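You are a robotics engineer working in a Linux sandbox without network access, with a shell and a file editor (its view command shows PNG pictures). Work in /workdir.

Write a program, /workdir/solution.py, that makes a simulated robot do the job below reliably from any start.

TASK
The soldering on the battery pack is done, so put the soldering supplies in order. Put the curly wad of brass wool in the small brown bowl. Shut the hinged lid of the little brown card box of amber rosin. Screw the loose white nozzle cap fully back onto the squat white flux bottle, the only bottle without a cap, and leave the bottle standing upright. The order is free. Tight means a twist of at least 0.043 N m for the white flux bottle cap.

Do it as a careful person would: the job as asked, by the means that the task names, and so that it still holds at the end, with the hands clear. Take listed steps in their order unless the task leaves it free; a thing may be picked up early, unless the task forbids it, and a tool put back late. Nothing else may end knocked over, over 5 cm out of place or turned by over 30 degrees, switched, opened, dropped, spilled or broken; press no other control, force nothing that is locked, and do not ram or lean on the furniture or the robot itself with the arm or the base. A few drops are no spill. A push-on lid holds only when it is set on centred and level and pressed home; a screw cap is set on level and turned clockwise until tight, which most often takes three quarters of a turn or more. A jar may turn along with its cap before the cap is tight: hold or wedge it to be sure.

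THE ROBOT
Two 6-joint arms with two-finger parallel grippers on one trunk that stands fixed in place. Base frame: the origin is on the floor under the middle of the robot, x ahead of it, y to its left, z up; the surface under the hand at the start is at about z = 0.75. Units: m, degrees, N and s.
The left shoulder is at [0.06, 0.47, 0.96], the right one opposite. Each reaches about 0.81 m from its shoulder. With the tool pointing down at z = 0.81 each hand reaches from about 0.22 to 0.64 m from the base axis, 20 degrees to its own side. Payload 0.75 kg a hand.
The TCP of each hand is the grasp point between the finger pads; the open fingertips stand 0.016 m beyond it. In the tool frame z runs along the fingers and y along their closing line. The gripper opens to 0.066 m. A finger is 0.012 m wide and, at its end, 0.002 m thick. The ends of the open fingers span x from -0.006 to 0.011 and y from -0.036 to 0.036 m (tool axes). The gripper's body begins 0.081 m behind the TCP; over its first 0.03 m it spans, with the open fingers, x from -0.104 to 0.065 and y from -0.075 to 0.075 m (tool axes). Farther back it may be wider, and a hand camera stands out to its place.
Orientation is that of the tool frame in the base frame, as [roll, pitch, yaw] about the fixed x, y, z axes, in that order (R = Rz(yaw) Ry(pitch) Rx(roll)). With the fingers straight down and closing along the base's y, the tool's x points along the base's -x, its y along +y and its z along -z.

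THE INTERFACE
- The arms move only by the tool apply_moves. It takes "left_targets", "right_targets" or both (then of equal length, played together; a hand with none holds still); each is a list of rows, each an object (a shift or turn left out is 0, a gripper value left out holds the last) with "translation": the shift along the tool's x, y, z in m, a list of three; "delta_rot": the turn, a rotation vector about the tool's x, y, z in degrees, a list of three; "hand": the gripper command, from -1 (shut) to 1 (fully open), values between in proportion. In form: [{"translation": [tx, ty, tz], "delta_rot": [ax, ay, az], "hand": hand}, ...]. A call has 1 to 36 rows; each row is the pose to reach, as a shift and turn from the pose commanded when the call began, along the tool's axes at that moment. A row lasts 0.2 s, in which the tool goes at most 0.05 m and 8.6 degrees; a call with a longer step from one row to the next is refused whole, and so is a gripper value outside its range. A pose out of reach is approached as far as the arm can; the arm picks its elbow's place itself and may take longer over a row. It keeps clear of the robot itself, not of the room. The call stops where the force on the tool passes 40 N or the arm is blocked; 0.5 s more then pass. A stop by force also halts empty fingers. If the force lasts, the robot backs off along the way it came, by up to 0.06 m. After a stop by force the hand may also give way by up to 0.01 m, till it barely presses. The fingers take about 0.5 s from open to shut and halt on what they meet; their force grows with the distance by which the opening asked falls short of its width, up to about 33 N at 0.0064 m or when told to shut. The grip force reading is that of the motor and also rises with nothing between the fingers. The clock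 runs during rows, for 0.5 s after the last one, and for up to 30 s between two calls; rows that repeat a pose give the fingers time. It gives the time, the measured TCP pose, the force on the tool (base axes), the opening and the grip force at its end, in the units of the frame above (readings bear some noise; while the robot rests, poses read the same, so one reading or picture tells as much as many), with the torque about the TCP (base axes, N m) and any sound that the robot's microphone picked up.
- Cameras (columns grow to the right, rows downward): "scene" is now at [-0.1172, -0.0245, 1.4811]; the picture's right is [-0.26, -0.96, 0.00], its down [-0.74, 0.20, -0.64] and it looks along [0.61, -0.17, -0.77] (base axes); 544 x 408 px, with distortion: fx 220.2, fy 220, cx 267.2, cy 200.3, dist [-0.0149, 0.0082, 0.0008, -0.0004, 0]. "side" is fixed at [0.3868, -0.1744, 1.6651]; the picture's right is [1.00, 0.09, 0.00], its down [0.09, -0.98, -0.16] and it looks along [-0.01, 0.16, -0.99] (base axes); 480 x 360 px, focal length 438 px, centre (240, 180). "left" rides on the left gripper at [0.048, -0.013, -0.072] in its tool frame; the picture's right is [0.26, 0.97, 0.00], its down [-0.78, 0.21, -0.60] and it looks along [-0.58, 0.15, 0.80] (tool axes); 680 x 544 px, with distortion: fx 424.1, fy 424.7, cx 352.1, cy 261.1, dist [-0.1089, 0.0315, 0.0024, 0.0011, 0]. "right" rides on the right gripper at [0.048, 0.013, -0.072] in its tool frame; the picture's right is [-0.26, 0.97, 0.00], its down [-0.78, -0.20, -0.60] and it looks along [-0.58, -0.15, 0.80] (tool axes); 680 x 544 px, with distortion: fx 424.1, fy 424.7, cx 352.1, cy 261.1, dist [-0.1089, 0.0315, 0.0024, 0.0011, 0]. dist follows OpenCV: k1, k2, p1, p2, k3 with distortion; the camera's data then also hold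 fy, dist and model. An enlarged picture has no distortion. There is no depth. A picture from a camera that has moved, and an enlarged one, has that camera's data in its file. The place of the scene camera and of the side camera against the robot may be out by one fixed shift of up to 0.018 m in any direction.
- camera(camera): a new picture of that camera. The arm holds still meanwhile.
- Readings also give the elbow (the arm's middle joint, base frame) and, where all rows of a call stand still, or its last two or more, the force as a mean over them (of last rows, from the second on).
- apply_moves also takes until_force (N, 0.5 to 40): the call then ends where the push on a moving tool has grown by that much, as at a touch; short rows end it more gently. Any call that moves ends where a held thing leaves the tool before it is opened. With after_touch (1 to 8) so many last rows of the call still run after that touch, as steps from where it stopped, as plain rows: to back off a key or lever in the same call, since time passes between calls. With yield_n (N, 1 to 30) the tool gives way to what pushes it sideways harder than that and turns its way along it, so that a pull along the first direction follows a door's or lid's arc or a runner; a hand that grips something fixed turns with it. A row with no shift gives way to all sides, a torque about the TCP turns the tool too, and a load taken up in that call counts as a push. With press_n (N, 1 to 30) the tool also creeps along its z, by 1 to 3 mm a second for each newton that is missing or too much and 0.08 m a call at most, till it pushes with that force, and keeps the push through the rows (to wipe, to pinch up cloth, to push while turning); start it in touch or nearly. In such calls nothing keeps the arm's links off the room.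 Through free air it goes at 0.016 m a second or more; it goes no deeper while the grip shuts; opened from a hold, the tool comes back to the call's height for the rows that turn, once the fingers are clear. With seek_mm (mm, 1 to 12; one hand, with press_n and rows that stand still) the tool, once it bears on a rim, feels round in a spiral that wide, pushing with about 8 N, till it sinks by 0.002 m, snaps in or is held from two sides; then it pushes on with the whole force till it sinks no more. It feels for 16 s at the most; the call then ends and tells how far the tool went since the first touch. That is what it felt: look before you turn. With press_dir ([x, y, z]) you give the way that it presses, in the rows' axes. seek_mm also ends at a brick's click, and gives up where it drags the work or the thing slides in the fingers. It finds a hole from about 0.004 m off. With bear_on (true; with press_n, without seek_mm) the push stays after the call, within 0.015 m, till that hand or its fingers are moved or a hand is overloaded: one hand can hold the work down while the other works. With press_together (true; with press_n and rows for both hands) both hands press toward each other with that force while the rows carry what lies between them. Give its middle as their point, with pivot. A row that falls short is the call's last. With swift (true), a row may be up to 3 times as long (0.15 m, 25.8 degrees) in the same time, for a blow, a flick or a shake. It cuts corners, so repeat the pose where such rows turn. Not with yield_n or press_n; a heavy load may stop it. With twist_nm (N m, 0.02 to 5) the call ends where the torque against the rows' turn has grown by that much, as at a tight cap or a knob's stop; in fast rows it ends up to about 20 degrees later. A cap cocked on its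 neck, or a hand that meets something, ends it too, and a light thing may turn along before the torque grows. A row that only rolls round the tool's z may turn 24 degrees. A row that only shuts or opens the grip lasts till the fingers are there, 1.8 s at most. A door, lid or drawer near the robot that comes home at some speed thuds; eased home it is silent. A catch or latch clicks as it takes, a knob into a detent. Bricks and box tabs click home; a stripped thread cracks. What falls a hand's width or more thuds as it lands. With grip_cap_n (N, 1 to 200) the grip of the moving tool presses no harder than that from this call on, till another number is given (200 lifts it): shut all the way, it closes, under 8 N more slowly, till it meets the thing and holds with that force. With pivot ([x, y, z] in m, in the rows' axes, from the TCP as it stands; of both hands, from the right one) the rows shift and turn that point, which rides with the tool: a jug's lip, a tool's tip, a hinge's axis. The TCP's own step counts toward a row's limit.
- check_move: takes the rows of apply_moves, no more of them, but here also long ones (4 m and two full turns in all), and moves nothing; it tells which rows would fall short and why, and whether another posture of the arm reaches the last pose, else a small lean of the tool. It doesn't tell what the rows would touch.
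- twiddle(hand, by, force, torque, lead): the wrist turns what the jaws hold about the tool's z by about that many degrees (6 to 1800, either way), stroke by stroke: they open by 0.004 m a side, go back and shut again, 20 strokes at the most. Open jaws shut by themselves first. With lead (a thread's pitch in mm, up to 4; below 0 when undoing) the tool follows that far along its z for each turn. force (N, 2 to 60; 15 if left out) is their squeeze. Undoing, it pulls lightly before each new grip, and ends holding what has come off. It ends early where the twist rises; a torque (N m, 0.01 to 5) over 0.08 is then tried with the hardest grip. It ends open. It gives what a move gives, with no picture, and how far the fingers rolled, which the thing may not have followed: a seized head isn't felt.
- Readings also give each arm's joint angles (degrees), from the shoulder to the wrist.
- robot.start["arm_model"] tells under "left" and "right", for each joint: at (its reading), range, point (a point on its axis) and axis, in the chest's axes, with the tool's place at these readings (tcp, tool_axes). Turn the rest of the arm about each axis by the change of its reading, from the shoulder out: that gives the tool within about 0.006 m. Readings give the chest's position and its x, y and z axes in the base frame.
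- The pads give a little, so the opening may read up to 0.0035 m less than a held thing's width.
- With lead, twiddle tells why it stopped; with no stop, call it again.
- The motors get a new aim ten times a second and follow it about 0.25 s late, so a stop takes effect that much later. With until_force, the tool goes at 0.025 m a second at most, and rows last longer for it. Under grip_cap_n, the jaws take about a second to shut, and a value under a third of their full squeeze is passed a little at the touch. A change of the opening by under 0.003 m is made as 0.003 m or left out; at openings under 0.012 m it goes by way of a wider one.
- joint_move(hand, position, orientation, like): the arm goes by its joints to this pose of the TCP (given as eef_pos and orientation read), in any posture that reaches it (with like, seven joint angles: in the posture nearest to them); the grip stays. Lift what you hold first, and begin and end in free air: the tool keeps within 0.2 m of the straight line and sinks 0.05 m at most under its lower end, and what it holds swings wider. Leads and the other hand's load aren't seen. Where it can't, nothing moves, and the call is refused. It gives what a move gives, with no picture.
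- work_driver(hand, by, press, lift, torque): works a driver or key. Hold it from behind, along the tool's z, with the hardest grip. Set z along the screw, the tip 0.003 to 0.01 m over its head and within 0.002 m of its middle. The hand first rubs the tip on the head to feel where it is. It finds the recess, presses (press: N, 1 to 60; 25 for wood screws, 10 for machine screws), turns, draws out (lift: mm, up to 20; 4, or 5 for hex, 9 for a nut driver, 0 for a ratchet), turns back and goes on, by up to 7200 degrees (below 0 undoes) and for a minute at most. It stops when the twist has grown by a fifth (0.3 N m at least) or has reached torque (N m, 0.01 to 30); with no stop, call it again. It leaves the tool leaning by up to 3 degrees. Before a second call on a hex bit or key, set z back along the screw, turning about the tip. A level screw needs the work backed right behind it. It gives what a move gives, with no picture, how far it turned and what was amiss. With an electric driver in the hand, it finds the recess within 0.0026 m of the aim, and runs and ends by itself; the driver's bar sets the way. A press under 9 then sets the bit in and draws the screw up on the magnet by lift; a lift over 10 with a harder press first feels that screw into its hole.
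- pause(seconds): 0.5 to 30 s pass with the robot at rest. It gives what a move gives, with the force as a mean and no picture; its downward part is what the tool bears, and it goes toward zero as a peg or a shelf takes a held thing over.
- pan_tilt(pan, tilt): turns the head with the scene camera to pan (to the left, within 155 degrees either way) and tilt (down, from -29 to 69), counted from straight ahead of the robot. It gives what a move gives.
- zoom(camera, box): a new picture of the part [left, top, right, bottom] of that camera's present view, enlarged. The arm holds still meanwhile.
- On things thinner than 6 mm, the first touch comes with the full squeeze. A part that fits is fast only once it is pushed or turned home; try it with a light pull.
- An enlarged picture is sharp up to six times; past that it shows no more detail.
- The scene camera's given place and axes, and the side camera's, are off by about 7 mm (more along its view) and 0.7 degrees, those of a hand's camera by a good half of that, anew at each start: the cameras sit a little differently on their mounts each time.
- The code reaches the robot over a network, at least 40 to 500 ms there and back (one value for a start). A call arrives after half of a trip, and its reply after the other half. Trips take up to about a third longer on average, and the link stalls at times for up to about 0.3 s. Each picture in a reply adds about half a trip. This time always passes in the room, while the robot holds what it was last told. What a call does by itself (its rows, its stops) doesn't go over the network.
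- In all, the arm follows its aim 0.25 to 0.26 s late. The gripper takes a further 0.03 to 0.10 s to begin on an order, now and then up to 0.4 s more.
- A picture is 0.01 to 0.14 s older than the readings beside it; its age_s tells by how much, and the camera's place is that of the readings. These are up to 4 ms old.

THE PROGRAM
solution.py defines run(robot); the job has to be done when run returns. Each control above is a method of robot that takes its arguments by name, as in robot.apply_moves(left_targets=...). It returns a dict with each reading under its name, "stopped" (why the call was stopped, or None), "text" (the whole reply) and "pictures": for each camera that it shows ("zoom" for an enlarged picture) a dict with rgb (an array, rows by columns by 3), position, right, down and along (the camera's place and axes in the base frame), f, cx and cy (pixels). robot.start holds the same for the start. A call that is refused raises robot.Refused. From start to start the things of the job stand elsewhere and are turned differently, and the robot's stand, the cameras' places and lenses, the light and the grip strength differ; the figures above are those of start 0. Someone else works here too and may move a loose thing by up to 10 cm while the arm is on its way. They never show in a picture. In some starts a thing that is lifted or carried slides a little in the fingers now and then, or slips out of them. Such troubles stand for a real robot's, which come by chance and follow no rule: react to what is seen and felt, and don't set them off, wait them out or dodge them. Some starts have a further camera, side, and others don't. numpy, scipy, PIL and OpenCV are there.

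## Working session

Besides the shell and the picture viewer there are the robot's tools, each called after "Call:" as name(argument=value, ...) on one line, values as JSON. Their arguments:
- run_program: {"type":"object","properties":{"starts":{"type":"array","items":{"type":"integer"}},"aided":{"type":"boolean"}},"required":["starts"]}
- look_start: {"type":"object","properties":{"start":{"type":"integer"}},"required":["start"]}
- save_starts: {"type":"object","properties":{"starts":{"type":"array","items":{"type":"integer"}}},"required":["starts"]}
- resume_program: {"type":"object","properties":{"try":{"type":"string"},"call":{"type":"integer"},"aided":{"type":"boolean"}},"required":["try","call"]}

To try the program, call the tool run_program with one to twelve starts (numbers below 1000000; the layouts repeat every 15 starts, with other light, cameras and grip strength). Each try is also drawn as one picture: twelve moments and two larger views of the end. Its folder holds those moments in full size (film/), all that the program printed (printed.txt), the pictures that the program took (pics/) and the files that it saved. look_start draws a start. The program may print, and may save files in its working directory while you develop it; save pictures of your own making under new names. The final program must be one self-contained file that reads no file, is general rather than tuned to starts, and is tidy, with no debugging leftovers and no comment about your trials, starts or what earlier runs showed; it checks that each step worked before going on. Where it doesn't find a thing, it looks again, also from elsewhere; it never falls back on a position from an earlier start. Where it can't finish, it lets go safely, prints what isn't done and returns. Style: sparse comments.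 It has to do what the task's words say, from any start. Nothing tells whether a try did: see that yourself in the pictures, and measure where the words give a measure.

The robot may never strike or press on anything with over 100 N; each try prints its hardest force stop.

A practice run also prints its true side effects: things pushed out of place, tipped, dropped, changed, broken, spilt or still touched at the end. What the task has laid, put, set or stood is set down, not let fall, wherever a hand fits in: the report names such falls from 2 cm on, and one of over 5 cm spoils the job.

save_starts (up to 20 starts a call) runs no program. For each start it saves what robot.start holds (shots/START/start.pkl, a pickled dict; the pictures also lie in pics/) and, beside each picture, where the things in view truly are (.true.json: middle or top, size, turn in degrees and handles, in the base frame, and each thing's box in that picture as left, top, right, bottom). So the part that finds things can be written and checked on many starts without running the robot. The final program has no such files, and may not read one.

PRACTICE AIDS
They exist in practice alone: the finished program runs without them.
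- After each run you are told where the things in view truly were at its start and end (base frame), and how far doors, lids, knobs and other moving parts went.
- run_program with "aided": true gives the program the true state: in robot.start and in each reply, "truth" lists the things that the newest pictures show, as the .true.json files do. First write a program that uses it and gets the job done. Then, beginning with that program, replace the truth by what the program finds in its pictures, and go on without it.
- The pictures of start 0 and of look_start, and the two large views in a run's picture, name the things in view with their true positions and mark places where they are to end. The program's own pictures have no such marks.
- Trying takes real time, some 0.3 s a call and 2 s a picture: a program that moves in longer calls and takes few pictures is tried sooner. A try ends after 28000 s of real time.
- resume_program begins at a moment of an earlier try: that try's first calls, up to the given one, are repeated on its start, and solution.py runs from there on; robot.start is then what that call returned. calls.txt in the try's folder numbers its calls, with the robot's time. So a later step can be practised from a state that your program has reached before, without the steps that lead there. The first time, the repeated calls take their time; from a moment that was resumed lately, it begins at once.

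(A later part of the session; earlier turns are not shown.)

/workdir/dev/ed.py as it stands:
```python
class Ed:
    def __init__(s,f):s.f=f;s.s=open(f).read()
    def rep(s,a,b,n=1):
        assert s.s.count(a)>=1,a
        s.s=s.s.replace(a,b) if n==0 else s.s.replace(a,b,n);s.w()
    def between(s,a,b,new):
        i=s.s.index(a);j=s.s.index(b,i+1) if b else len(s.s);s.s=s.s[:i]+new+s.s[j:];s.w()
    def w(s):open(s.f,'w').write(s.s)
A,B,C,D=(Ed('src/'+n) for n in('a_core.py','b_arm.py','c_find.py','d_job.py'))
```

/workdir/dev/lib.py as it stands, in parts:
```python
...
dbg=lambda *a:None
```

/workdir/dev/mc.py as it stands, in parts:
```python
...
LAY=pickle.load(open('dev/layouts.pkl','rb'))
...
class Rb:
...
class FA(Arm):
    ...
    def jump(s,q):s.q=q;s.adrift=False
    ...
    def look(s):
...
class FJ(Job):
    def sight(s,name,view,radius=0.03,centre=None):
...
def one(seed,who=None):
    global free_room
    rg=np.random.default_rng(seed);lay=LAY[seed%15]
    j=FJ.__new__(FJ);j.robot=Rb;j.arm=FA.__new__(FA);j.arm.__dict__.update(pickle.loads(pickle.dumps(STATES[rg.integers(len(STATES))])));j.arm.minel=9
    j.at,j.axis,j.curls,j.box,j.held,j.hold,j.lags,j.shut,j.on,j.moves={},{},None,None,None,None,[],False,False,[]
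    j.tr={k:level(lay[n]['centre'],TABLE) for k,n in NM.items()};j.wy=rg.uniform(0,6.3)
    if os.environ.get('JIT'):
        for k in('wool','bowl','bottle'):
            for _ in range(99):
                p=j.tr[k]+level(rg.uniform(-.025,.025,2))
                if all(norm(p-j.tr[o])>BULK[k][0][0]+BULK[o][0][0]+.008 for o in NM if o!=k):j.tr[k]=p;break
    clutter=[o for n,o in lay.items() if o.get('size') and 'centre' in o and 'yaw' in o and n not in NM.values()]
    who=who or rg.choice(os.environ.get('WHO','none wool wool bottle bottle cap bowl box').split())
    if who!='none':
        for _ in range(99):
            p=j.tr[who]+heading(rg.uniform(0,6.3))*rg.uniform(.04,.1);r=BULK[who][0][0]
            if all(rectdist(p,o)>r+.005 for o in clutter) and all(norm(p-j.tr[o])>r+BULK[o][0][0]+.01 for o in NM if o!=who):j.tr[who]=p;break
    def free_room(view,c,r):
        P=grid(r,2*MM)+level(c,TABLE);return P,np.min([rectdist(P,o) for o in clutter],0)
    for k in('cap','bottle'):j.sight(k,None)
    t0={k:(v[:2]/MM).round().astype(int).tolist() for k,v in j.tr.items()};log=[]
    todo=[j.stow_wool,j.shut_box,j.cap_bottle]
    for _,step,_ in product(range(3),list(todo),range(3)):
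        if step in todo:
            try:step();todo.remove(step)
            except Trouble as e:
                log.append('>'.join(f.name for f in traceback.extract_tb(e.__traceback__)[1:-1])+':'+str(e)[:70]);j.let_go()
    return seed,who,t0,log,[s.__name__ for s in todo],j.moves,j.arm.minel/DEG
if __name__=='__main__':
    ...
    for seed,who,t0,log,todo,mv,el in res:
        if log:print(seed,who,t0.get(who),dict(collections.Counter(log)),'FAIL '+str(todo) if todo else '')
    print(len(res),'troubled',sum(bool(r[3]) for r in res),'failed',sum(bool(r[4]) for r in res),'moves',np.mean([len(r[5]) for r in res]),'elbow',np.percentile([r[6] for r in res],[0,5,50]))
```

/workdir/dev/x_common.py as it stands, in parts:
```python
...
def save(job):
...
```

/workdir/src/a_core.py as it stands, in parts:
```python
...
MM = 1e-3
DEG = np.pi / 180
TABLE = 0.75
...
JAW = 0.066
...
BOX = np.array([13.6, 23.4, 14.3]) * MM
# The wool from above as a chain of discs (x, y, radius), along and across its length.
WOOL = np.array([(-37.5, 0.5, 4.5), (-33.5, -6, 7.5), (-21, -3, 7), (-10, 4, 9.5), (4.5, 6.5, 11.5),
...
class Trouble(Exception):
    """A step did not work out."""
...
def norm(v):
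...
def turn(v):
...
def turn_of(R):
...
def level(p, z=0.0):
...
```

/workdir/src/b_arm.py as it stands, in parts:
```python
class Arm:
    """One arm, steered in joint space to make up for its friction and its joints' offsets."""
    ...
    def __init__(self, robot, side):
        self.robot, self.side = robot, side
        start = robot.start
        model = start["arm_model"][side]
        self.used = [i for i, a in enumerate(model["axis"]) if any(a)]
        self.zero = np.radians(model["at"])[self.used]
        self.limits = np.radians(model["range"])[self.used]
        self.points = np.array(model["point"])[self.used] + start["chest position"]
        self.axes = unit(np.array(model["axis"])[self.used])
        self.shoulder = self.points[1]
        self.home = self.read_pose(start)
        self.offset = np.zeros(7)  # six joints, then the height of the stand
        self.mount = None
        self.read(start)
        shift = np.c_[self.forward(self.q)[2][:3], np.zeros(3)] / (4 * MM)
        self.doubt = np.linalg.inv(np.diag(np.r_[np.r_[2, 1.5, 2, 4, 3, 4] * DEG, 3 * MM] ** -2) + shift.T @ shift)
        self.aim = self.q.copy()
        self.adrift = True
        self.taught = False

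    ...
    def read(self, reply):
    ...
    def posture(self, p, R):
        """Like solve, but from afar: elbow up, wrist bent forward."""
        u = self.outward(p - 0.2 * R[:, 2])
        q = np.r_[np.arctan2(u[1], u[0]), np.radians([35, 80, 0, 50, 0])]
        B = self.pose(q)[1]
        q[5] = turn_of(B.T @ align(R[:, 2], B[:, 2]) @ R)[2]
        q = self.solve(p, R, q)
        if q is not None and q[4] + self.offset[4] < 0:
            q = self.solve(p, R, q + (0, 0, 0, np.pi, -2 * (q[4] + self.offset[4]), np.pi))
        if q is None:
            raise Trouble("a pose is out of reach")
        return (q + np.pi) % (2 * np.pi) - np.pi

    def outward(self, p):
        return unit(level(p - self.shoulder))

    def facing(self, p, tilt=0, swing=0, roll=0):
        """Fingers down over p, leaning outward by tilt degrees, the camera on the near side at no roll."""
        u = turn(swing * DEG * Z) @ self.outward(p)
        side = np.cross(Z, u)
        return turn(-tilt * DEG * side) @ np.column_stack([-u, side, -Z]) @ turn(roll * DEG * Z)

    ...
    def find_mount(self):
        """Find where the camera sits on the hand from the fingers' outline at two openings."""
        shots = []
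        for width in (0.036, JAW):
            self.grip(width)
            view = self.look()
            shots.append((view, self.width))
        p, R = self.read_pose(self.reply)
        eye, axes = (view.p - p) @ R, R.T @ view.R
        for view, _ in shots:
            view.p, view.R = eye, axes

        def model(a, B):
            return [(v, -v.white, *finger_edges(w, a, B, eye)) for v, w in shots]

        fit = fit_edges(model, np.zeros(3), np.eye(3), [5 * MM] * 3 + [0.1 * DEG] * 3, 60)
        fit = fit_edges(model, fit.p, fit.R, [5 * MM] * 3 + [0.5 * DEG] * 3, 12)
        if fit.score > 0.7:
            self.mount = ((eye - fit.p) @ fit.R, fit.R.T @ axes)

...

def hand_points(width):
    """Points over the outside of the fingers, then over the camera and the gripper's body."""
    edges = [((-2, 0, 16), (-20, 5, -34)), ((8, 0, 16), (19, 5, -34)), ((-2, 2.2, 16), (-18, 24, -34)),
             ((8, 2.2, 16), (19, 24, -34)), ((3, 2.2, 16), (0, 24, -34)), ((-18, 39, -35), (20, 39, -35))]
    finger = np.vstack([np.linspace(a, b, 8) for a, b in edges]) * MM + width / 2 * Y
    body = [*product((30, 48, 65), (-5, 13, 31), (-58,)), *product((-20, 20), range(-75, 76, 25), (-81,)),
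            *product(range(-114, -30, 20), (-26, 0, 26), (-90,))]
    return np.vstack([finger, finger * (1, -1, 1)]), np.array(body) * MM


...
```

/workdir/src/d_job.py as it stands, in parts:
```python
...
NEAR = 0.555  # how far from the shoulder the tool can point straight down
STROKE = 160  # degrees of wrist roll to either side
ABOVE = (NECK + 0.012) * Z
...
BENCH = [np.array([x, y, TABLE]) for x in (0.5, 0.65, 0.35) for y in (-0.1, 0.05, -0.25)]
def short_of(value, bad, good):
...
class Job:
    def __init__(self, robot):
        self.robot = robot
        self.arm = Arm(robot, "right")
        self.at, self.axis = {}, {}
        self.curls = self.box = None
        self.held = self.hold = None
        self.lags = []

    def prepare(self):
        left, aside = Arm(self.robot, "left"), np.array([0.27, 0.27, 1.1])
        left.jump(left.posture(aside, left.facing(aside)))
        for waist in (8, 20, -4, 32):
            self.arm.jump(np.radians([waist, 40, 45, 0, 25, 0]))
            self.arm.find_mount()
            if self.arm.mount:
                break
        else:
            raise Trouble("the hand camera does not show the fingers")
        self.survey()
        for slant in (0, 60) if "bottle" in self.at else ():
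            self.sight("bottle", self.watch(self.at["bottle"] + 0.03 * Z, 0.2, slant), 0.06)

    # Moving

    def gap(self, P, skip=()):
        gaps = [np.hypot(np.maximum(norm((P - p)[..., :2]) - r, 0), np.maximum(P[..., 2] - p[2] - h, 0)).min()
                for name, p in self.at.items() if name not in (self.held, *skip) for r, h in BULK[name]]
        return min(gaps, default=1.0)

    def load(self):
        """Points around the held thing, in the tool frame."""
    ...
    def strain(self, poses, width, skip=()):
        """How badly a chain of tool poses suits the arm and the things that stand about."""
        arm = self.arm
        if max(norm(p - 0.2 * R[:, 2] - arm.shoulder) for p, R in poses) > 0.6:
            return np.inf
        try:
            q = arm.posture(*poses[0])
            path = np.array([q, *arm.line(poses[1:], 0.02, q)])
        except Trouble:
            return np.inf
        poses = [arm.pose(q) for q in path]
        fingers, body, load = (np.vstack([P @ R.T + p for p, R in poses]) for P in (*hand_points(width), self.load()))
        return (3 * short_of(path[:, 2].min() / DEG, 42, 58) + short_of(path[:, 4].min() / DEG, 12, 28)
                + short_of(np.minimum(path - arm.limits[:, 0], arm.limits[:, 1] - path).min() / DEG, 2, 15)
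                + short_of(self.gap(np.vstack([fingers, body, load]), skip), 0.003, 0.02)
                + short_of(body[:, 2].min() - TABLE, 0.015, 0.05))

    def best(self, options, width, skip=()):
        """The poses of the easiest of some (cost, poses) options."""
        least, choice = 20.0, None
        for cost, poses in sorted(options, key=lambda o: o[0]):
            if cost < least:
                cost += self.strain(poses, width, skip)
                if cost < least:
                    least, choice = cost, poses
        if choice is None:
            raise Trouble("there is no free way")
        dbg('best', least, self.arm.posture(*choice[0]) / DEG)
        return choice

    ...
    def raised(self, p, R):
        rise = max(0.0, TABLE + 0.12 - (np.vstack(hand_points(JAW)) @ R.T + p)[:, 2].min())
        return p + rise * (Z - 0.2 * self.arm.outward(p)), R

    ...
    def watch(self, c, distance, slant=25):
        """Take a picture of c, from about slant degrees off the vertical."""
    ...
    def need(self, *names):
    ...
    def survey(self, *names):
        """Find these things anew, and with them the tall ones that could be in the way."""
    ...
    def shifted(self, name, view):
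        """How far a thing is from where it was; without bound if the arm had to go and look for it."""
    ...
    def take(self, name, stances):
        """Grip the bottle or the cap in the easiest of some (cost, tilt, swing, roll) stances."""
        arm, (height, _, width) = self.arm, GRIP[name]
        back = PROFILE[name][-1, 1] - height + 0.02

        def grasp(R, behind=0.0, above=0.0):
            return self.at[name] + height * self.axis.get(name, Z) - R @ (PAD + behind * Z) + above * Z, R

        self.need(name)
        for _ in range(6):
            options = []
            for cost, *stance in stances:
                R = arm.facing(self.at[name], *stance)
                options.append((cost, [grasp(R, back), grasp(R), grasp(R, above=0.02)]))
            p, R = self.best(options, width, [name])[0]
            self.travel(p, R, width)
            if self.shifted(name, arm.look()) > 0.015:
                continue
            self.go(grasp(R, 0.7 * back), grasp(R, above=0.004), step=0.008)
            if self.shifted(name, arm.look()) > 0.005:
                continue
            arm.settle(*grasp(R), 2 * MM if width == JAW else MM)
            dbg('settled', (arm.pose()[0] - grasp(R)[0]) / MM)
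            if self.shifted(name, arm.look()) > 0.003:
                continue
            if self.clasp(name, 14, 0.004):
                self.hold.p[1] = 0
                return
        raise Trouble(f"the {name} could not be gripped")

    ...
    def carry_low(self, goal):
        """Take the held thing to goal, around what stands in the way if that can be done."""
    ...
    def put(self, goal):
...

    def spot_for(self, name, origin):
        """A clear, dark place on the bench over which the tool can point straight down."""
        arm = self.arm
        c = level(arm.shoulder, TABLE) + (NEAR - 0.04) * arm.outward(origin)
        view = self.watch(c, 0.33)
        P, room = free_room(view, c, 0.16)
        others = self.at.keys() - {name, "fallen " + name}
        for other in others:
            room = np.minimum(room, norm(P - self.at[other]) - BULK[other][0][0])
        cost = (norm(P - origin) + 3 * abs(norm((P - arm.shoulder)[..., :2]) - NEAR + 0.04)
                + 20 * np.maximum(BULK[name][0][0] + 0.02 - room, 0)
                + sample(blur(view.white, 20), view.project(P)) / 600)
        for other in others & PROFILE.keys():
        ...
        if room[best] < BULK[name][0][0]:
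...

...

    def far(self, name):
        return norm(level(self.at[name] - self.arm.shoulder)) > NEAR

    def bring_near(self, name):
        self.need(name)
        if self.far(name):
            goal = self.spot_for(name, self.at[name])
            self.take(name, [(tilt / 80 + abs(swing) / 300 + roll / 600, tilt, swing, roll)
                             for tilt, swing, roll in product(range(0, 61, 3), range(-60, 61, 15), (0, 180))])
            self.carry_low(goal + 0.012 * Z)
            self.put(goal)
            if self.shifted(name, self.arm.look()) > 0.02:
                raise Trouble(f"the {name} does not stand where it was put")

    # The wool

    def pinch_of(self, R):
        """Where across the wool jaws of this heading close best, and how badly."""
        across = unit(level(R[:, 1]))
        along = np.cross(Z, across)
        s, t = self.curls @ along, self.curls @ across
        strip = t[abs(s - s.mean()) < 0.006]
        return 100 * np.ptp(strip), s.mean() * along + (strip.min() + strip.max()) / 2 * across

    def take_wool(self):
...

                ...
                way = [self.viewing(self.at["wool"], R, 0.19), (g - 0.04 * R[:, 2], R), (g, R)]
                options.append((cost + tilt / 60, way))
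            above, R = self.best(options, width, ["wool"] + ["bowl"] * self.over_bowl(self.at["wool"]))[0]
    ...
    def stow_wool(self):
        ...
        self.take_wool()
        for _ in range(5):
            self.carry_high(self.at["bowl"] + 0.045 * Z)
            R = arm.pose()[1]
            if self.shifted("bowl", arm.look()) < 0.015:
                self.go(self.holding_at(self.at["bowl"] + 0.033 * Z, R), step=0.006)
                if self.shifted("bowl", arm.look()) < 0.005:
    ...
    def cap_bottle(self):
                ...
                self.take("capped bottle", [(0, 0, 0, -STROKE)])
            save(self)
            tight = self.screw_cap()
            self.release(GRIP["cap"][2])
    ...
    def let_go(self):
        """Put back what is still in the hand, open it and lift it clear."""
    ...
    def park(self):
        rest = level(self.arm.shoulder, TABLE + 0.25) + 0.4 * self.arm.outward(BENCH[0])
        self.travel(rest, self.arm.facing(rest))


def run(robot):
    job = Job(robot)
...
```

```bash
cd /workdir && python3 - <<'E'
exec(open('dev/ed.py').read())
D.rep('''        for _ in range(6):
            options = []
            for tilt, swing, roll in product(range(0, 50, 6), range(-75, 76, 15), rolls):
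''','''        # The hand keeps its lean on the way, so that lean has to reach the bowl as well.
        bowl = self.at["bowl"] + 0.06 * Z
        leans = {tilt: tilt / 60 + self.strain([(bowl, arm.facing(bowl, tilt))], width, self.at)
                 for tilt in range(0, 50, 6)}
        for _ in range(6):
            options = []
            for tilt, swing, roll in product(leans, range(-75, 76, 15), rolls):
''')
D.rep('options.append((cost + tilt / 60, way))','options.append((cost + leans[tilt], way))')
D.rep('''        cost = (norm(P - origin) + 3 * abs(norm((P - arm.shoulder)[..., :2]) - NEAR + 0.04)
''','''        beyond = norm((P - arm.shoulder)[..., :2]) - NEAR
        cost = (norm(P - origin) + 3 * abs(beyond + 0.04) + 50 * np.maximum(beyond + 0.008, 0)
''')
M=Ed('dev/mc.py')
M.rep('''lay=LAY[seed%15]
''','''lay=LAY[seed%15]
    if os.environ.get('STAND'):
        S=eval(os.environ['STAND']);d=level(np.array(S[seed//15%len(S)])/100+(.45,.07)-lay['rosin box']['centre'][:2])
        lay={n:{**o,'centre':o['centre']+d} for n,o in lay.items() if 'centre' in o}
''')
M.rep("print(seed,who,t0.get(who),","print(seed,t0['box'],who,t0.get(who),")
E
WHO=wool python3 dev/mc.py 0 40; JIT=1 WHO=none STAND='[(5,5),(5,-5),(-5,0),(-5,5),(-5,-5),(10,0),(0,-10),(0,10)]' timeout 450 python3 dev/mc.py 0 120 | cut -c1-230
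```

```text
40 troubled 0 failed 0 moves 3.0 elbow [50.57 50.8  55.68]
```

```bash
cd /workdir && python3 - <<'E'
exec(open('dev/ed.py').read())
M=Ed('dev/mc.py')
M.rep("product(range(3),list(todo),range(3))","product(range(int(os.environ.get('RN',1))),list(todo),range(2))")
E
JIT=1 WHO=none STAND='[(5,5),(5,-5),(-5,0),(-5,5),(-5,-5),(10,0),(0,-10),(0,10)]' timeout 570 python3 dev/mc.py 0 120 | cut -c1-230
```

```text
0 [500, 120] none None {'shut_box>sweep_lid>sweep_lid:there is no free way': 2, 'cap_bottle>bring_near>take:there is no free way': 2} FAIL ['shut_box', 'cap_bottle']
1 [500, 120] none None {'shut_box>sweep_lid>sweep_lid:there is no free way': 2} FAIL ['shut_box']
2 [500, 120] none None {'shut_box>sweep_lid>sweep_lid:there is no free way': 2} FAIL ['shut_box']
3 [500, 120] none None {'shut_box>sweep_lid>sweep_lid:there is no free way': 2} FAIL ['shut_box']
4 [500, 120] none None {'shut_box>sweep_lid>sweep_lid:there is no free way': 2} FAIL ['shut_box']
5 [500, 120] none None {'shut_box>sweep_lid>sweep_lid:there is no free way': 2} FAIL ['shut_box']
6 [500, 120] none None {'shut_box>sweep_lid>sweep_lid:there is no free way': 2} FAIL ['shut_box']
7 [500, 120] none None {'shut_box>sweep_lid>sweep_lid:there is no free way': 2} FAIL ['shut_box']
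8 [500, 120] none None {'shut_box>sweep_lid>sweep_lid:there is no free way': 2} FAIL ['shut_box']
9 [500, 120] none None {'shut_box>sweep_lid>sweep_lid:there is no free way': 2} FAIL ['shut_box']
10 [500, 120] none None {'shut_box>sweep_lid>sweep_lid:there is no free way': 2, 'cap_bottle>bring_near>take:there is no free way': 2} FAIL ['shut_box', 'cap_bottle']
11 [500, 120] none None {'shut_box>sweep_lid>sweep_lid:there is no free way': 2} FAIL ['shut_box']
12 [500, 120] none None {'shut_box>sweep_lid>sweep_lid:there is no free way': 2} FAIL ['shut_box']
13 [500, 120] none None {'shut_box>sweep_lid>sweep_lid:there is no free way': 2, 'cap_bottle>bring_near>take:there is no free way': 2} FAIL ['shut_box', 'cap_bottle']
14 [500, 120] none None {'shut_box>sweep_lid>sweep_lid:there is no free way': 2} FAIL ['shut_box']
75 [550, 70] none None {'shut_box>sweep_lid>sweep_lid:there is no free way': 2, 'cap_bottle>bring_near>take:there is no free way': 2} FAIL ['shut_box', 'cap_bottle']
76 [550, 70] none None {'shut_box>sweep_lid>sweep_lid:there is no free way': 2} FAIL ['shut_box']
77 [550, 70] none None {'shut_box>sweep_lid>sweep_lid:there is no free way': 2} FAIL ['shut_box']
78 [550, 70] none None {'shut_box>sweep_lid>sweep_lid:there is no free way': 2} FAIL ['shut_box']
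79 [550, 70] none None {'shut_box>sweep_lid>sweep_lid:there is no free way': 2} FAIL ['shut_box']
80 [550, 70] none None {'shut_box>sweep_lid>sweep_lid:there is no free way': 2} FAIL ['shut_box']
81 [550, 70] none None {'shut_box>sweep_lid>sweep_lid:there is no free way': 2, 'cap_bottle>bring_near>take:there is no free way': 2} FAIL ['shut_box', 'cap_bottle']
82 [550, 70] none None {'shut_box>sweep_lid>sweep_lid:there is no free way': 2} FAIL ['shut_box']
83 [550, 70] none None {'shut_box>sweep_lid>sweep_lid:there is no free way': 2} FAIL ['shut_box']
84 [550, 70] none None {'shut_box>sweep_lid>sweep_lid:there is no free way': 2} FAIL ['shut_box']
85 [550, 70] none None {'shut_box>sweep_lid>sweep_lid:there is no free way': 2} FAIL ['shut_box']
86 [550, 70] none None {'shut_box>sweep_lid>sweep_lid:there is no free way': 2} FAIL ['shut_box']
87 [550, 70] none None {'shut_box>sweep_lid>sweep_lid:there is no free way': 2} FAIL ['shut_box']
88 [550, 70] none None {'shut_box>sweep_lid>sweep_lid:there is no free way': 2} FAIL ['shut_box']
89 [550, 70] none None {'shut_box>sweep_lid>sweep_lid:there is no free way': 2, 'cap_bottle>bring_near>take:there is no free way': 2} FAIL ['shut_box', 'cap_bottle']
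105 [450, 170] none None {'shut_box>sweep_lid>sweep_lid:there is no free way': 2, 'cap_bottle>bring_near>take:there is no free way': 2} FAIL ['shut_box', 'cap_bottle']
106 [450, 170] none None {'shut_box>sweep_lid>sweep_lid:there is no free way': 2} FAIL ['shut_box']
107 [450, 170] none None {'shut_box>sweep_lid>sweep_lid:there is no free way': 2} FAIL ['shut_box']
108 [450, 170] none None {'shut_box>sweep_lid>sweep_lid:there is no free way': 2} FAIL ['shut_box']
109 [450, 170] none None {'shut_box>sweep_lid>sweep_lid:there is no free way': 2} FAIL ['shut_box']
110 [450, 170] none None {'shut_box>sweep_lid>sweep_lid:there is no free way': 2} FAIL ['shut_box']
111 [450, 170] none None {'shut_box>sweep_lid>sweep_lid:there is no free way': 2} FAIL ['shut_box']
112 [450, 170] none None {'shut_box>sweep_lid>sweep_lid:there is no free way': 2} FAIL ['shut_box']
113 [450, 170] none None {'shut_box>sweep_lid>sweep_lid:there is no free way': 2} FAIL ['shut_box']
114 [450, 170] none None {'shut_box>sweep_lid>sweep_lid:there is no free way': 2} FAIL ['shut_box']
115 [450, 170] none None {'shut_box>sweep_lid>sweep_lid:there is no free way': 2} FAIL ['shut_box']
116 [450, 170] none None {'shut_box>sweep_lid>sweep_lid:there is no free way': 2} FAIL ['shut_box']
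117 [450, 170] none None {'shut_box>sweep_lid>sweep_lid:there is no free way': 2} FAIL ['shut_box']
118 [450, 170] none None {'shut_box>sweep_lid>sweep_lid:there is no free way': 2} FAIL ['shut_box']
119 [450, 170] none None {'shut_box>sweep_lid>sweep_lid:there is no free way': 2} FAIL ['shut_box']
120 troubled 45 failed 45 moves 2.591666666666667 elbow [44.14 49.28 55.78]
```

```bash
cd /workdir; python3 - <<'E'
import pickle,numpy as np
np.set_printoptions(precision=3,suppress=True,linewidth=200)
s=pickle.load(open('/workdir/shots/10/start.pkl','rb'))
for side in('left','right'):
    m=s['arm_model'][side];print(side,m['at'],m['range']);print(np.c_[m['axis'],m['point']])
lay=pickle.load(open('/workdir/dev/layouts.pkl','rb'))[10]
for k,o in lay.items():
    c=o.get('centre')
    if c and c[1]>.15 and c[2]>.785: print(k,c,o.get('size'),o.get('yaw'))
E
python3 -c "
import cv2
a=cv2.imread('/workdir/shots/10/pics/000_scene.png')[100:300,80:340];b=cv2.imread('/workdir/shots/10/pics/000_left.png')
import numpy as np
cv2.imwrite('/workdir/view/a.png',np.hstack([cv2.resize(a,(707,544),interpolation=cv2.INTER_CUBIC),b]))"
```

```text
left [50.24, 8.62, 0.0, 72.64, -0.01, 99.47, 50.16] [[-175.0, 175.0], [-104.0, 70.0], [0.0, 0.0], [2.0, 178.0], [-175.0, 175.0], [-105.0, 126.0], [-175.0, 175.0]]
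[[ 0.     0.    -1.     0.06   0.47  -0.048]
 [ 0.769  0.64   0.     0.06   0.47   0.   ]
 [ 0.     0.     0.     0.06   0.47   0.   ]
 [ 0.769  0.64   0.     0.126  0.39   0.288]
 [-0.632  0.76  -0.152  0.253  0.238  0.318]
 [ 0.769  0.64   0.     0.316  0.162  0.333]
 [ 0.008 -0.01   1.     0.315  0.163  0.229]]
right [60.72, 18.82, 0.0, 61.45, 0.02, 100.43, 60.54] [[-175.0, 175.0], [-104.0, 70.0], [0.0, 0.0], [2.0, 178.0], [-175.0, 175.0], [-105.0, 126.0], [-175.0, 175.0]]
[[ 0.     0.     1.     0.06  -0.47  -0.048]
 [-0.872  0.489  0.     0.06  -0.47   0.   ]
 [ 0.     0.     0.     0.06  -0.47   0.   ]
 [-0.872  0.489  0.     0.135 -0.336  0.265]
 [ 0.482  0.86   0.169  0.231 -0.165  0.299]
 [-0.872  0.489  0.     0.28  -0.079  0.316]
 [-0.006 -0.01  -1.     0.279 -0.08   0.211]]
work lamp head [0.512, 0.294, 0.919] None None
red balance wire [0.281, 0.181, 0.798] None None
white balance wire [0.272, 0.165, 0.797] None None
yellow balance wire [0.278, 0.19, 0.795] None None
red power lead [0.225, 0.162, 0.79] None None
```

View /workdir/view/a.png

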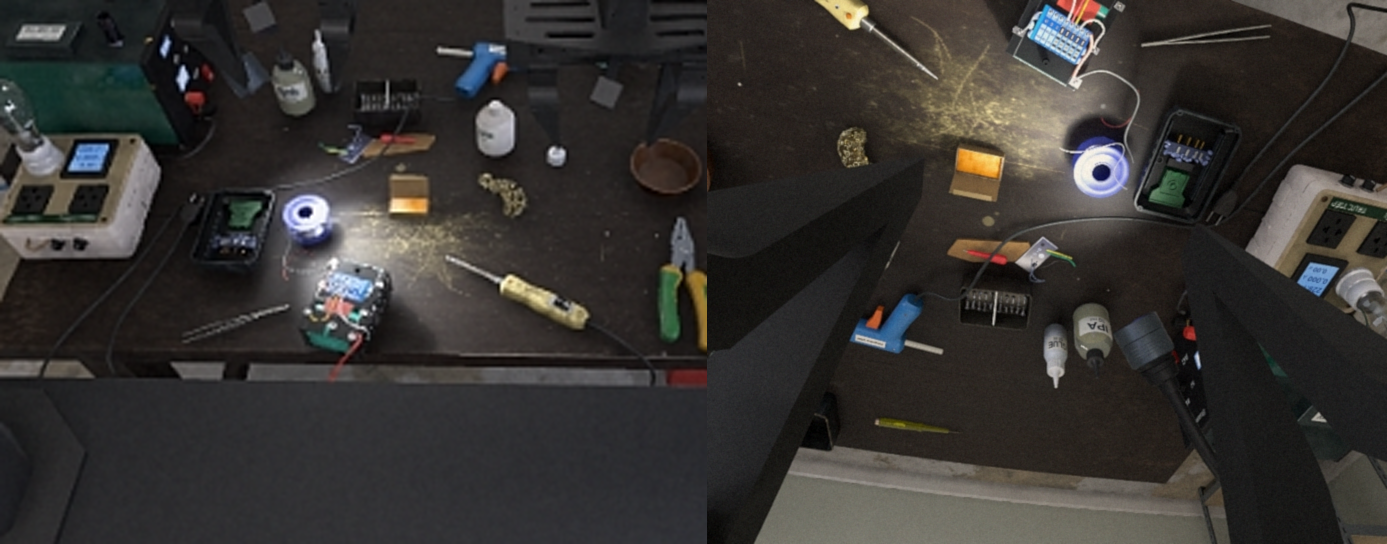

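```bash
cd /workdir && python3 - <<'E'
exec(open('dev/ed.py').read())
B.rep('''        self.robot, self.side = robot, side
''','''        self.robot, self.side = robot, side
        self.mirror = 1 if side == "right" else -1
''')
B.rep('q = np.r_[np.arctan2(u[1], u[0]), ','q = np.r_[self.mirror * np.arctan2(u[1], u[0]), ')
B.rep('q[5] = turn_of(B.T','q[5] = self.mirror * turn_of(B.T')
B.rep('''    def outward(self, p):''','''    def reach(self, P):
        return norm((P - self.shoulder)[..., :2])

    def outward(self, p):''')
B.rep('u = turn(swing * DEG * Z)','u = turn(self.mirror * swing * DEG * Z)')
B.rep('@ turn(roll * DEG * Z)','@ turn(self.mirror * roll * DEG * Z)')
B.rep('def hand_points(width):','def hand_points(width, mirror):')
B.rep('np.array(body) * MM','np.array(body) * (1, mirror, 1) * MM')
D.rep('''STROKE = 160''','''FAR = 0.715  # how far it can work on the bench when it leans
STROKE = 160''')
D.rep('''        self.arm = Arm(robot, "right")
''','''        self.left, self.right = Arm(robot, "left"), Arm(robot, "right")
        self.arm = self.left
''')
D.between('    def prepare(self):','    # Moving','''    def use(self, arm):
        """Put the other arm away and go on with this one."""
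        if arm is not self.arm:
            self.park()
            self.arm = arm
        if not arm.mount:
            self.calibrate()

    def calibrate(self):
        """Gauge the camera on the fingers, held up against the wall, and the joints on the upright bottle."""
        arm = self.arm
        for waist in (8, 20, -4, 32) if arm is self.right else (40, 52, 28):
            arm.jump(np.radians([waist, 40, 45, 0, 25, 0]))
            arm.find_mount()
            if arm.mount:
                break
        else:
            raise Trouble("the hand camera does not show the fingers")
        self.survey()
        name = "bottle" if "bottle" in self.at else "capped bottle"
        for slant in (0, 60) if name in self.at else ():
            self.sight(name, self.watch(self.at[name] + 0.03 * Z, 0.2, slant), 0.06)

    def arm_for(self, p):
        return self.left if self.right.reach(p) > max(FAR, self.left.reach(p)) else self.right

''')
D.rep('''        fingers, body, load = (np.vstack([P @ R.T + p for p, R in poses]) for P in (*hand_points(width), self.load()))
''','''        fingers, body, load = (np.vstack([P @ R.T + p for p, R in poses])
                               for P in (*hand_points(width, arm.mirror), self.load()))
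''')
D.rep('hand_points(JAW))','hand_points(JAW, self.arm.mirror))')
D.rep('''    def best(self''','''    def stretch(self, goal, tilt):
        """How badly a lean of the hand, which it keeps while it carries, reaches the goal."""
        return 3 * short_of(NEAR + 0.2 * np.sin(tilt * DEG) - self.arm.reach(goal), -0.015, 0.005)

    def best(self''')
D.between('''        # The hand keeps its lean on the way''','''        for _ in range(6):''','')
D.rep('product(leans, range(-75, 76, 15), rolls)','product(range(0, 50, 6), range(-75, 76, 15), rolls)')
D.rep('cost + leans[tilt], way','cost + tilt / 60 + self.stretch(self.at["bowl"], tilt), way')
D.rep('''    def spot_for(self, name, origin):
        """A clear, dark place on the bench over which the tool can point straight down."""
        arm = self.arm
        c = level(arm.shoulder, TABLE) + (NEAR - 0.04) * arm.outward(origin)
''','''    def spot_for(self, name, origin, reach=NEAR):
        """A clear, dark place on the bench within that reach of the right arm and of the one at work."""
        c = level(self.right.shoulder, TABLE) + (reach - 0.04) * self.right.outward(origin)
''')
D.rep('beyond = norm((P - arm.shoulder)[..., :2]) - NEAR','beyond = np.maximum(self.right.reach(P), self.arm.reach(P)) - reach')
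D.between('    def far(self, name):','    # The wool','''    def far(self, name):
        return self.right.reach(self.at[name]) > NEAR

    def bring_within(self, name, reach):
        goal = self.spot_for(name, self.at[name], reach)
        self.take(name, [(tilt / 80 + abs(swing) / 300 + roll / 600 + self.stretch(goal, tilt), tilt, swing, roll)
                         for tilt, swing, roll in product(range(0, 61, 3), range(-60, 61, 15), (0, 180))])
        self.carry_low(goal + 0.012 * Z)
        self.put(goal)
        if self.shifted(name, self.arm.look()) > 0.02:
            raise Trouble(f"the {name} does not stand where it was put")

    def bring_near(self, name):
        """Stand a thing where the right hand can point straight down on it."""
        self.need(name)
        if self.arm_for(self.at[name]) is self.left:
            self.use(self.left)
            self.need(name)
            self.bring_within(name, FAR - 0.02)
            self.use(self.right)
        if self.far(name):
            self.bring_within(name, NEAR)

''')
D.rep('''        for _ in range(5):
            view = self.watch(self.box.p, 0.22, 0)
''','''        for _ in range(5):
            if self.arm_for(self.box.p) is self.left:
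                self.use(self.left)
            view = self.watch(self.box.p, 0.22, 0)
''')
D.rep('''    def arm_for(self, p):
        return self.left if self.right.reach(p) > max(FAR, self.left.reach(p)) else self.right
''','''    def needs_left(self, p):
        return self.right.reach(p) > max(FAR, self.left.reach(p))
''')
D.rep('self.arm_for(self.at[name]) is self.left','self.needs_left(self.at[name])')
D.rep('self.arm_for(self.box.p) is self.left','self.needs_left(self.box.p)')
D.rep('''        rest = level(self.arm.shoulder, TABLE + 0.25) + 0.4 * self.arm.outward(BENCH[0])
''','''        rest = self.arm.shoulder + (0.21, 0.2 * self.arm.mirror, 0.14)
''')
print(D.s[D.s.index('def run('):])
E
```

```text
def run(robot):
    job = Job(robot)
    todo = {job.prepare: "the arm is not ready", job.stow_wool: "the wool is not in the bowl",
            job.shut_box: "the rosin box is not shut", job.cap_bottle: "the flux bottle is not capped"}
    reasons = {}
    for _, step, _ in product(range(3), list(todo), range(3)):
        if step in todo and (step == job.prepare or job.arm.mount):
            dbg('STEP', step.__name__); save(job)
            try:
                step()
                del todo[step]
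            except (Trouble, robot.Refused) as trouble:
                dbg('TROUBLE', trouble)
                reasons[step] = trouble
                job.let_go()
    with suppress(Trouble, robot.Refused):
        job.park()
    for step, what in todo.items():
        print(f"Not done: {what} ({reasons.get(step, 'not tried')}).")
```

```bash
cd /workdir && cat dev/logger.py dev/build.sh dev/sum.py
```

```text
import pickle as _pickle
class _Rec:
    def __init__(s, robot):
        s._r = robot; s.start = robot.start; s.Refused = robot.Refused; s.log = []; s.truth = {}
        s._note('start', {}, robot.start)
    def _note(s, n, kw, rep):
        for t in rep.get('truth', []): s.truth[t['name']] = t
        s.log.append((n, kw, rep))
    def __getattr__(s, n):
        def f(**kw):
            try: rep = getattr(s._r, n)(**kw)
            except s.Refused as e:
                s.log.append((n, kw, {'refused': str(e)})); raise
            s._note(n, kw, rep); return rep
        return f
_run = run
_OUT = []
def dbg(*a):
    _OUT.append(f'[{len(_REC.log)-1}] ' + ' '.join(np.array2string(np.asarray(x), precision=2, suppress_small=True, max_line_width=200) if isinstance(x, (np.ndarray, float)) else str(x) for x in a))
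_VIEWS = {}
_look = Arm.look
def _look2(self):
    v = _look(self); _VIEWS[len(_REC.log)-1] = (v.p.copy(), v.R.copy(), self.width, self.pose(), self.mount); return v
Arm.look = _look2
_place = Arm.place
def _place2(self, v):
    _place(self, v); _VIEWS[len(_REC.log)-1] = (v.p.copy(), v.R.copy(), self.width, self.pose(), self.mount)
Arm.place = _place2
def run(robot):
    global _REC
    _REC = _Rec(robot)
    try: _run(_REC)
    except Exception:
        import traceback; print(traceback.format_exc()[-700:])
    finally:
        _pickle.dump(_VIEWS, open('views.pkl', 'wb')); _pickle.dump(_REC.log, open('log.pkl', 'wb')); open('dbg.txt', 'w').write('\n'.join(_OUT)+'\n')
#!/bin/bash
# usage: build.sh parts...   (dev build with logger)
cat "$@" dev/logger.py > solution.py && python3 -m py_compile solution.py
import glob,sys,re
for d in sorted(glob.glob('runs/'+sys.argv[1])):
    t=open(d+'/dbg.txt').read().split('\n');o=[]
    for l in t:
        w=l.split()
        if len(w)<2:continue
        if w[1]=='clasp':o.append('c%d'%(float(w[w.index('w')+1])*1e3))
        if w[1]=='hold':m=re.match(r'.*?hold \[(.*?)\] \[(.*?)\] (\S+)',l);o.append('h%d/%s'%(float(m[1].split()[2]),m[3][1:]))
        if w[1]=='seat':o.append('S'+re.match(r'.*?seat \[(.*?)\]',l)[1].split()[2][:4])
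        if w[1]=='label':o.append('L'+'/'.join(w[2:]))
        if w[1]=='lags':o.append('n%d'%len(l.split('[')[2].replace(']','').split()))
        if w[1]=='TROUBLE':o.append(w[0]+'<'+' '.join(w[2:])[-60:]+'>')
    print(d[5:],*o)
```

```bash
cd /workdir && python3 - <<'E'
exec(open('dev/ed.py').read())
D.rep('''            self.use(self.right)
        if self.far(name):''','''            self.use(self.right)
            self.survey()
            self.need(name)
        if self.far(name):''')
D.between('def run(robot):',None,'''def run(robot):
    job = Job(robot)
    todo = {job.stow_wool: "the wool is not in the bowl", job.shut_box: "the rosin box is not shut",
            job.cap_bottle: "the flux bottle is not capped"}
    reasons = {}
    for _, step, _ in product(range(3), list(todo), range(3)):
        if step in todo:
            dbg('STEP', step.__name__)
            try:
                job.use(job.right)
                step()
                del todo[step]
            except (Trouble, robot.Refused) as trouble:
                dbg('TROUBLE', trouble)
                reasons[step] = trouble
                job.let_go()
    with suppress(Trouble, robot.Refused):
        job.park()
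    for step, what in todo.items():
        print(f"Not done: {what} ({reasons[step]}).")
''')
D.rep("            save(self)\n","")
B.rep('''        if fit.score > 0.7:
''','''        dbg('mount', self.side, fit.score, fit.p / MM, turn_of(fit.R) / DEG)
        if fit.score > 0.7:
''')
M=Ed('dev/mc.py')
M.rep("j.arm.minel=9\n","""j.arm.minel=9;j.arm.mirror=1;j.right=j.arm
    Rb.start=START;j.left=FA(Rb,'left');j.left.minel=9;j.left.mount=(j.arm.mount[0]*(1,-1,1),j.arm.mount[1]);j.arm=j.left
""")
M.rep("NM={","START=pickle.load(open('shots/10/start.pkl','rb'))\nNM={")
M.rep("try:step();","try:j.use(j.right);step();")
M.rep("j.arm.minel/DEG","min(j.left.minel,j.right.minel)/DEG")
open('dev/f3.py','w').write('''

FAR = 0.66
Job.needs_left = lambda self, p: p[1] > -0.06 and self.left.reach(p) < 0.725 and self.right.reach(p) > 0.62
''')
E
JIT=1 WHO=none STAND='[(5,5),(10,0),(0,10)]' timeout 570 python3 dev/mc.py 0 45 | cut -c1-230;  dev/build.sh src/*.py dev/x_common.py dev/f3.py
```

```text
15 [550, 70] none None {'cap_bottle>bring_near>bring_within>take:there is no free way': 2} FAIL ['cap_bottle']
16 [550, 70] none None {'cap_bottle>bring_near>bring_within>take:there is no free way': 2} FAIL ['cap_bottle']
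21 [550, 70] none None {'cap_bottle>bring_near>bring_within>take:there is no free way': 2} FAIL ['cap_bottle']
25 [550, 70] none None {'cap_bottle>bring_near>bring_within>take:there is no free way': 2} FAIL ['cap_bottle']
45 troubled 4 failed 4 moves 3.2222222222222223 elbow [47.18 51.99 54.48]
```

Call:
run_program(starts=[160,173,170], aided=true)

```text
start 160: the program ran to its end; ended at 459 s after 258 calls; force stops 0; side effects: none; picture: runs/033_start160/film.png
truly, at the start (base frame, m): brass wool wad middle [0.476, 0.005, 0.758], turned 93.0 degrees; brown scrap bowl middle [0.51, -0.202, 0.764], turned -75.0 degrees; rosin box lid middle [0.469, 0.12, 0.779], turned to 110.0 degrees (shut 0.0, open 140.0); white flux bottle middle [0.567, 0.015, 0.785], turned -143.0 degrees; iron switch middle [0.304, -0.065, 0.773], turned to -12.0 degrees (shut -12.0, open 12.0); work lamp head middle [0.512, 0.294, 0.919], turned to -0.0 degrees (shut -35.0, open 35.0); red balance wire middle [0.281, 0.181, 0.798]; white balance wire middle [0.272, 0.165, 0.797]; soldering iron middle [0.328, -0.017, 0.76], turned -118.0 degrees; yellow balance wire middle [0.278, 0.19, 0.795]; combination pliers middle [0.352, -0.201, 0.758], turned -90.0 degrees; red power lead middle [0.225, 0.162, 0.79]; pliers handle middle [0.325, -0.223, 0.758], turned to 0.0 degrees (shut 0.0, open 32.0); bare battery pack middle [0.297, 0.174, 0.773], turned -106.0 degrees; grey power lead middle [0.359, 0.241, 0.779]; solder wire middle [0.413, 0.242, 0.78]
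truly, at the end (base frame, m): brass wool wad middle [0.515, -0.204, 0.77], turned 77.0 degrees; brown scrap bowl middle [0.513, -0.202, 0.764], turned -76.0 degrees; rosin box lid middle [0.448, 0.12, 0.765], turned to -0.0 degrees (shut 0.0, open 140.0); white flux bottle middle [0.394, -0.066, 0.785], turned 3.0 degrees; work lamp head middle [0.512, 0.294, 0.919], turned to -0.0 degrees (shut -35.0, open 35.0); white balance wire middle [0.272, 0.165, 0.797]; red power lead middle [0.225, 0.162, 0.79]; grey power lead middle [0.359, 0.241, 0.779]; bare battery pack middle [0.297, 0.174, 0.773], turned -106.0 degrees; tweezers leg middle [0.287, 0.287, 0.754], turned to -0.0 degrees (shut 0.0, open 5.0); steel tweezers middle [0.287, 0.301, 0.754], turned -69.0 degrees; solder wire middle [0.413, 0.242, 0.78]; pliers handle middle [0.325, -0.223, 0.758], turned to 0.0 degrees (shut 0.0, open 32.0); combination pliers middle [0.352, -0.201, 0.758], turned -90.0 degrees; pink wire offcut middle [0.371, 0.25, 0.751]; white flux bottle cap middle [0.394, -0.066, 0.827], turned -172.0 degrees
truly, parts that move: rosin box lid turns from 0 (shut) to 140 (open) degrees: 110 at the start, -0 to 110 on the way, -0 at the end; iron switch turns from -12 (shut) to 12 (open) degrees: -12 at the start, -12 to -12 on the way, -12 at the end; work lamp head turns from -35 (shut) to 35 (open) degrees: -0 at the start, -0 to -0 on the way, -0 at the end; pliers handle turns from 0 (shut) to 32 (open) degrees: 0 at the start, 0 to 0 on the way, 0 at the end; tweezers leg turns from 0 (shut) to 5 (open) degrees: -0 at the start, -0 to -0 on the way, -0 at the end; glue gun trigger turns from 0 (shut) to 20 (open) degrees: -0 at the start, -0 to -0 on the way, -0 at the end

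start 173: the program ran to its end; ended at 442 s after 260 calls; force stops 0; side effects: none; picture: runs/033_start173/film.png
truly, at the start (base frame, m): brass wool wad middle [0.477, -0.113, 0.758], turned 171.0 degrees; brown scrap bowl middle [0.537, -0.269, 0.764], turned -55.0 degrees; rosin box lid middle [0.469, 0.07, 0.779], turned to 110.0 degrees (shut 0.0, open 140.0); white flux bottle middle [0.524, -0.025, 0.785], turned 163.0 degrees; combination pliers middle [0.352, -0.251, 0.758], turned -90.0 degrees; iron switch middle [0.304, -0.115, 0.773], turned to -12.0 degrees (shut -12.0, open 12.0); pliers handle middle [0.324, -0.273, 0.758], turned to 0.0 degrees (shut 0.0, open 32.0); white balance wire middle [0.272, 0.115, 0.797]; soldering iron middle [0.328, -0.067, 0.76], turned -118.0 degrees; red balance wire middle [0.281, 0.131, 0.798]; yellow balance wire middle [0.278, 0.14, 0.795]; red power lead middle [0.225, 0.112, 0.79]; bare battery pack middle [0.297, 0.124, 0.773], turned -106.0 degrees; white flux bottle cap middle [0.54, -0.115, 0.768], turned -90.0 degrees; grey power lead middle [0.359, 0.191, 0.779]; work lamp head middle [0.512, 0.243, 0.919], turned to -0.0 degrees (shut -35.0, open 35.0)
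truly, at the end (base frame, m): brass wool wad middle [0.549, -0.267, 0.771], turned 138.0 degrees; brown scrap bowl middle [0.542, -0.266, 0.764], turned -56.0 degrees; rosin box lid middle [0.447, 0.071, 0.765], turned to -0.0 degrees (shut 0.0, open 140.0); white flux bottle middle [0.414, -0.118, 0.785], turned 55.0 degrees; work lamp head middle [0.512, 0.243, 0.919], turned to -0.0 degrees (shut -35.0, open 35.0); pliers handle middle [0.324, -0.273, 0.758], turned to 0.0 degrees (shut 0.0, open 32.0); grey power lead middle [0.359, 0.191, 0.779]; combination pliers middle [0.352, -0.251, 0.758], turned -90.0 degrees; white flux bottle cap middle [0.414, -0.118, 0.827], turned -109.0 degrees; tweezers leg middle [0.287, 0.237, 0.754], turned to -0.0 degrees (shut 0.0, open 5.0); steel tweezers middle [0.287, 0.251, 0.754], turned -69.0 degrees; red power lead middle [0.225, 0.112, 0.79]; iron switch middle [0.304, -0.115, 0.773], turned to -12.0 degrees (shut -12.0, open 12.0); solder wire middle [0.413, 0.192, 0.78]; bare battery pack middle [0.297, 0.124, 0.773], turned -106.0 degrees; direct socket middle [0.414, 0.432, 0.805], turned -88.0 degrees
truly, parts that move: rosin box lid turns from 0 (shut) to 140 (open) degrees: 110 at the start, -0 to 110 on the way, -0 at the end; iron switch turns from -12 (shut) to 12 (open) degrees: -12 at the start, -12 to -12 on the way, -12 at the end; pliers handle turns from 0 (shut) to 32 (open) degrees: 0 at the start, 0 to 0 on the way, 0 at the end; work lamp head turns from -35 (shut) to 35 (open) degrees: -0 at the start, -0 to -0 on the way, -0 at the end; tweezers leg turns from 0 (shut) to 5 (open) degrees: -0 at the start, -0 to -0 on the way, -0 at the end; glue gun trigger turns from 0 (shut) to 20 (open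) degrees: -0 at the start, -0 to -0 on the way, -0 at the end

start 170: the program ran to its end; ended at 309 s after 218 calls; force stops 0; side effects: none; picture: runs/033_start170/film.png
truly, at the start (base frame, m): brass wool wad middle [0.445, -0.048, 0.758], turned -156.0 degrees; brown scrap bowl middle [0.568, -0.283, 0.764], turned -91.0 degrees; rosin box lid middle [0.469, 0.07, 0.779], turned to 110.0 degrees (shut 0.0, open 140.0); white flux bottle middle [0.527, -0.054, 0.785], turned 88.0 degrees; red balance wire middle [0.281, 0.131, 0.798]; white balance wire middle [0.272, 0.115, 0.797]; iron switch middle [0.304, -0.115, 0.773], turned to -12.0 degrees (shut -12.0, open 12.0); yellow balance wire middle [0.278, 0.14, 0.795]; red power lead middle [0.225, 0.112, 0.79]; soldering iron middle [0.328, -0.067, 0.76], turned -118.0 degrees; bare battery pack middle [0.297, 0.124, 0.773], turned -106.0 degrees; combination pliers middle [0.352, -0.251, 0.758], turned -90.0 degrees; grey power lead middle [0.359, 0.191, 0.779]; pliers handle middle [0.324, -0.273, 0.758], turned to 0.0 degrees (shut 0.0, open 32.0); work lamp head middle [0.512, 0.243, 0.919], turned to -0.0 degrees (shut -35.0, open 35.0); solder wire middle [0.413, 0.192, 0.78]
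truly, at the end (base frame, m): brass wool wad middle [0.569, -0.283, 0.77], turned 166.0 degrees; brown scrap bowl middle [0.568, -0.283, 0.764], turned -91.0 degrees; rosin box lid middle [0.447, 0.071, 0.765], turned to -0.0 degrees (shut 0.0, open 140.0); white flux bottle middle [0.436, -0.135, 0.785], turned 5.0 degrees; work lamp head middle [0.512, 0.243, 0.919], turned to -0.0 degrees (shut -35.0, open 35.0); red balance wire middle [0.281, 0.131, 0.798]; yellow balance wire middle [0.278, 0.14, 0.795]; white balance wire middle [0.272, 0.115, 0.797]; grey power lead middle [0.359, 0.191, 0.779]; pliers handle middle [0.324, -0.273, 0.758], turned to 0.0 degrees (shut 0.0, open 32.0); tweezers leg middle [0.287, 0.237, 0.754], turned to -0.0 degrees (shut 0.0, open 5.0); steel tweezers middle [0.287, 0.251, 0.754], turned -69.0 degrees; combination pliers middle [0.352, -0.251, 0.758], turned -90.0 degrees; white flux bottle cap middle [0.436, -0.135, 0.827], turned -89.0 degrees; red power lead middle [0.225, 0.112, 0.79]; solder wire middle [0.413, 0.192, 0.78]
truly, parts that move: rosin box lid turns from 0 (shut) to 140 (open) degrees: 110 at the start, -0 to 110 on the way, -0 at the end; iron switch turns from -12 (shut) to 12 (open) degrees: -12 at the start, -12 to -12 on the way, -12 at the end; pliers handle turns from 0 (shut) to 32 (open) degrees: 0 at the start, 0 to 0 on the way, 0 at the end; work lamp head turns from -35 (shut) to 35 (open) degrees: -0 at the start, -0 to -0 on the way, -0 at the end; tweezers leg turns from 0 (shut) to 5 (open) degrees: -0 at the start, -0 to -0 on the way, -0 at the end; glue gun trigger turns from 0 (shut) to 20 (open) degrees: -0 at the start, -0 to -0 on the way, -0 at the end
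```

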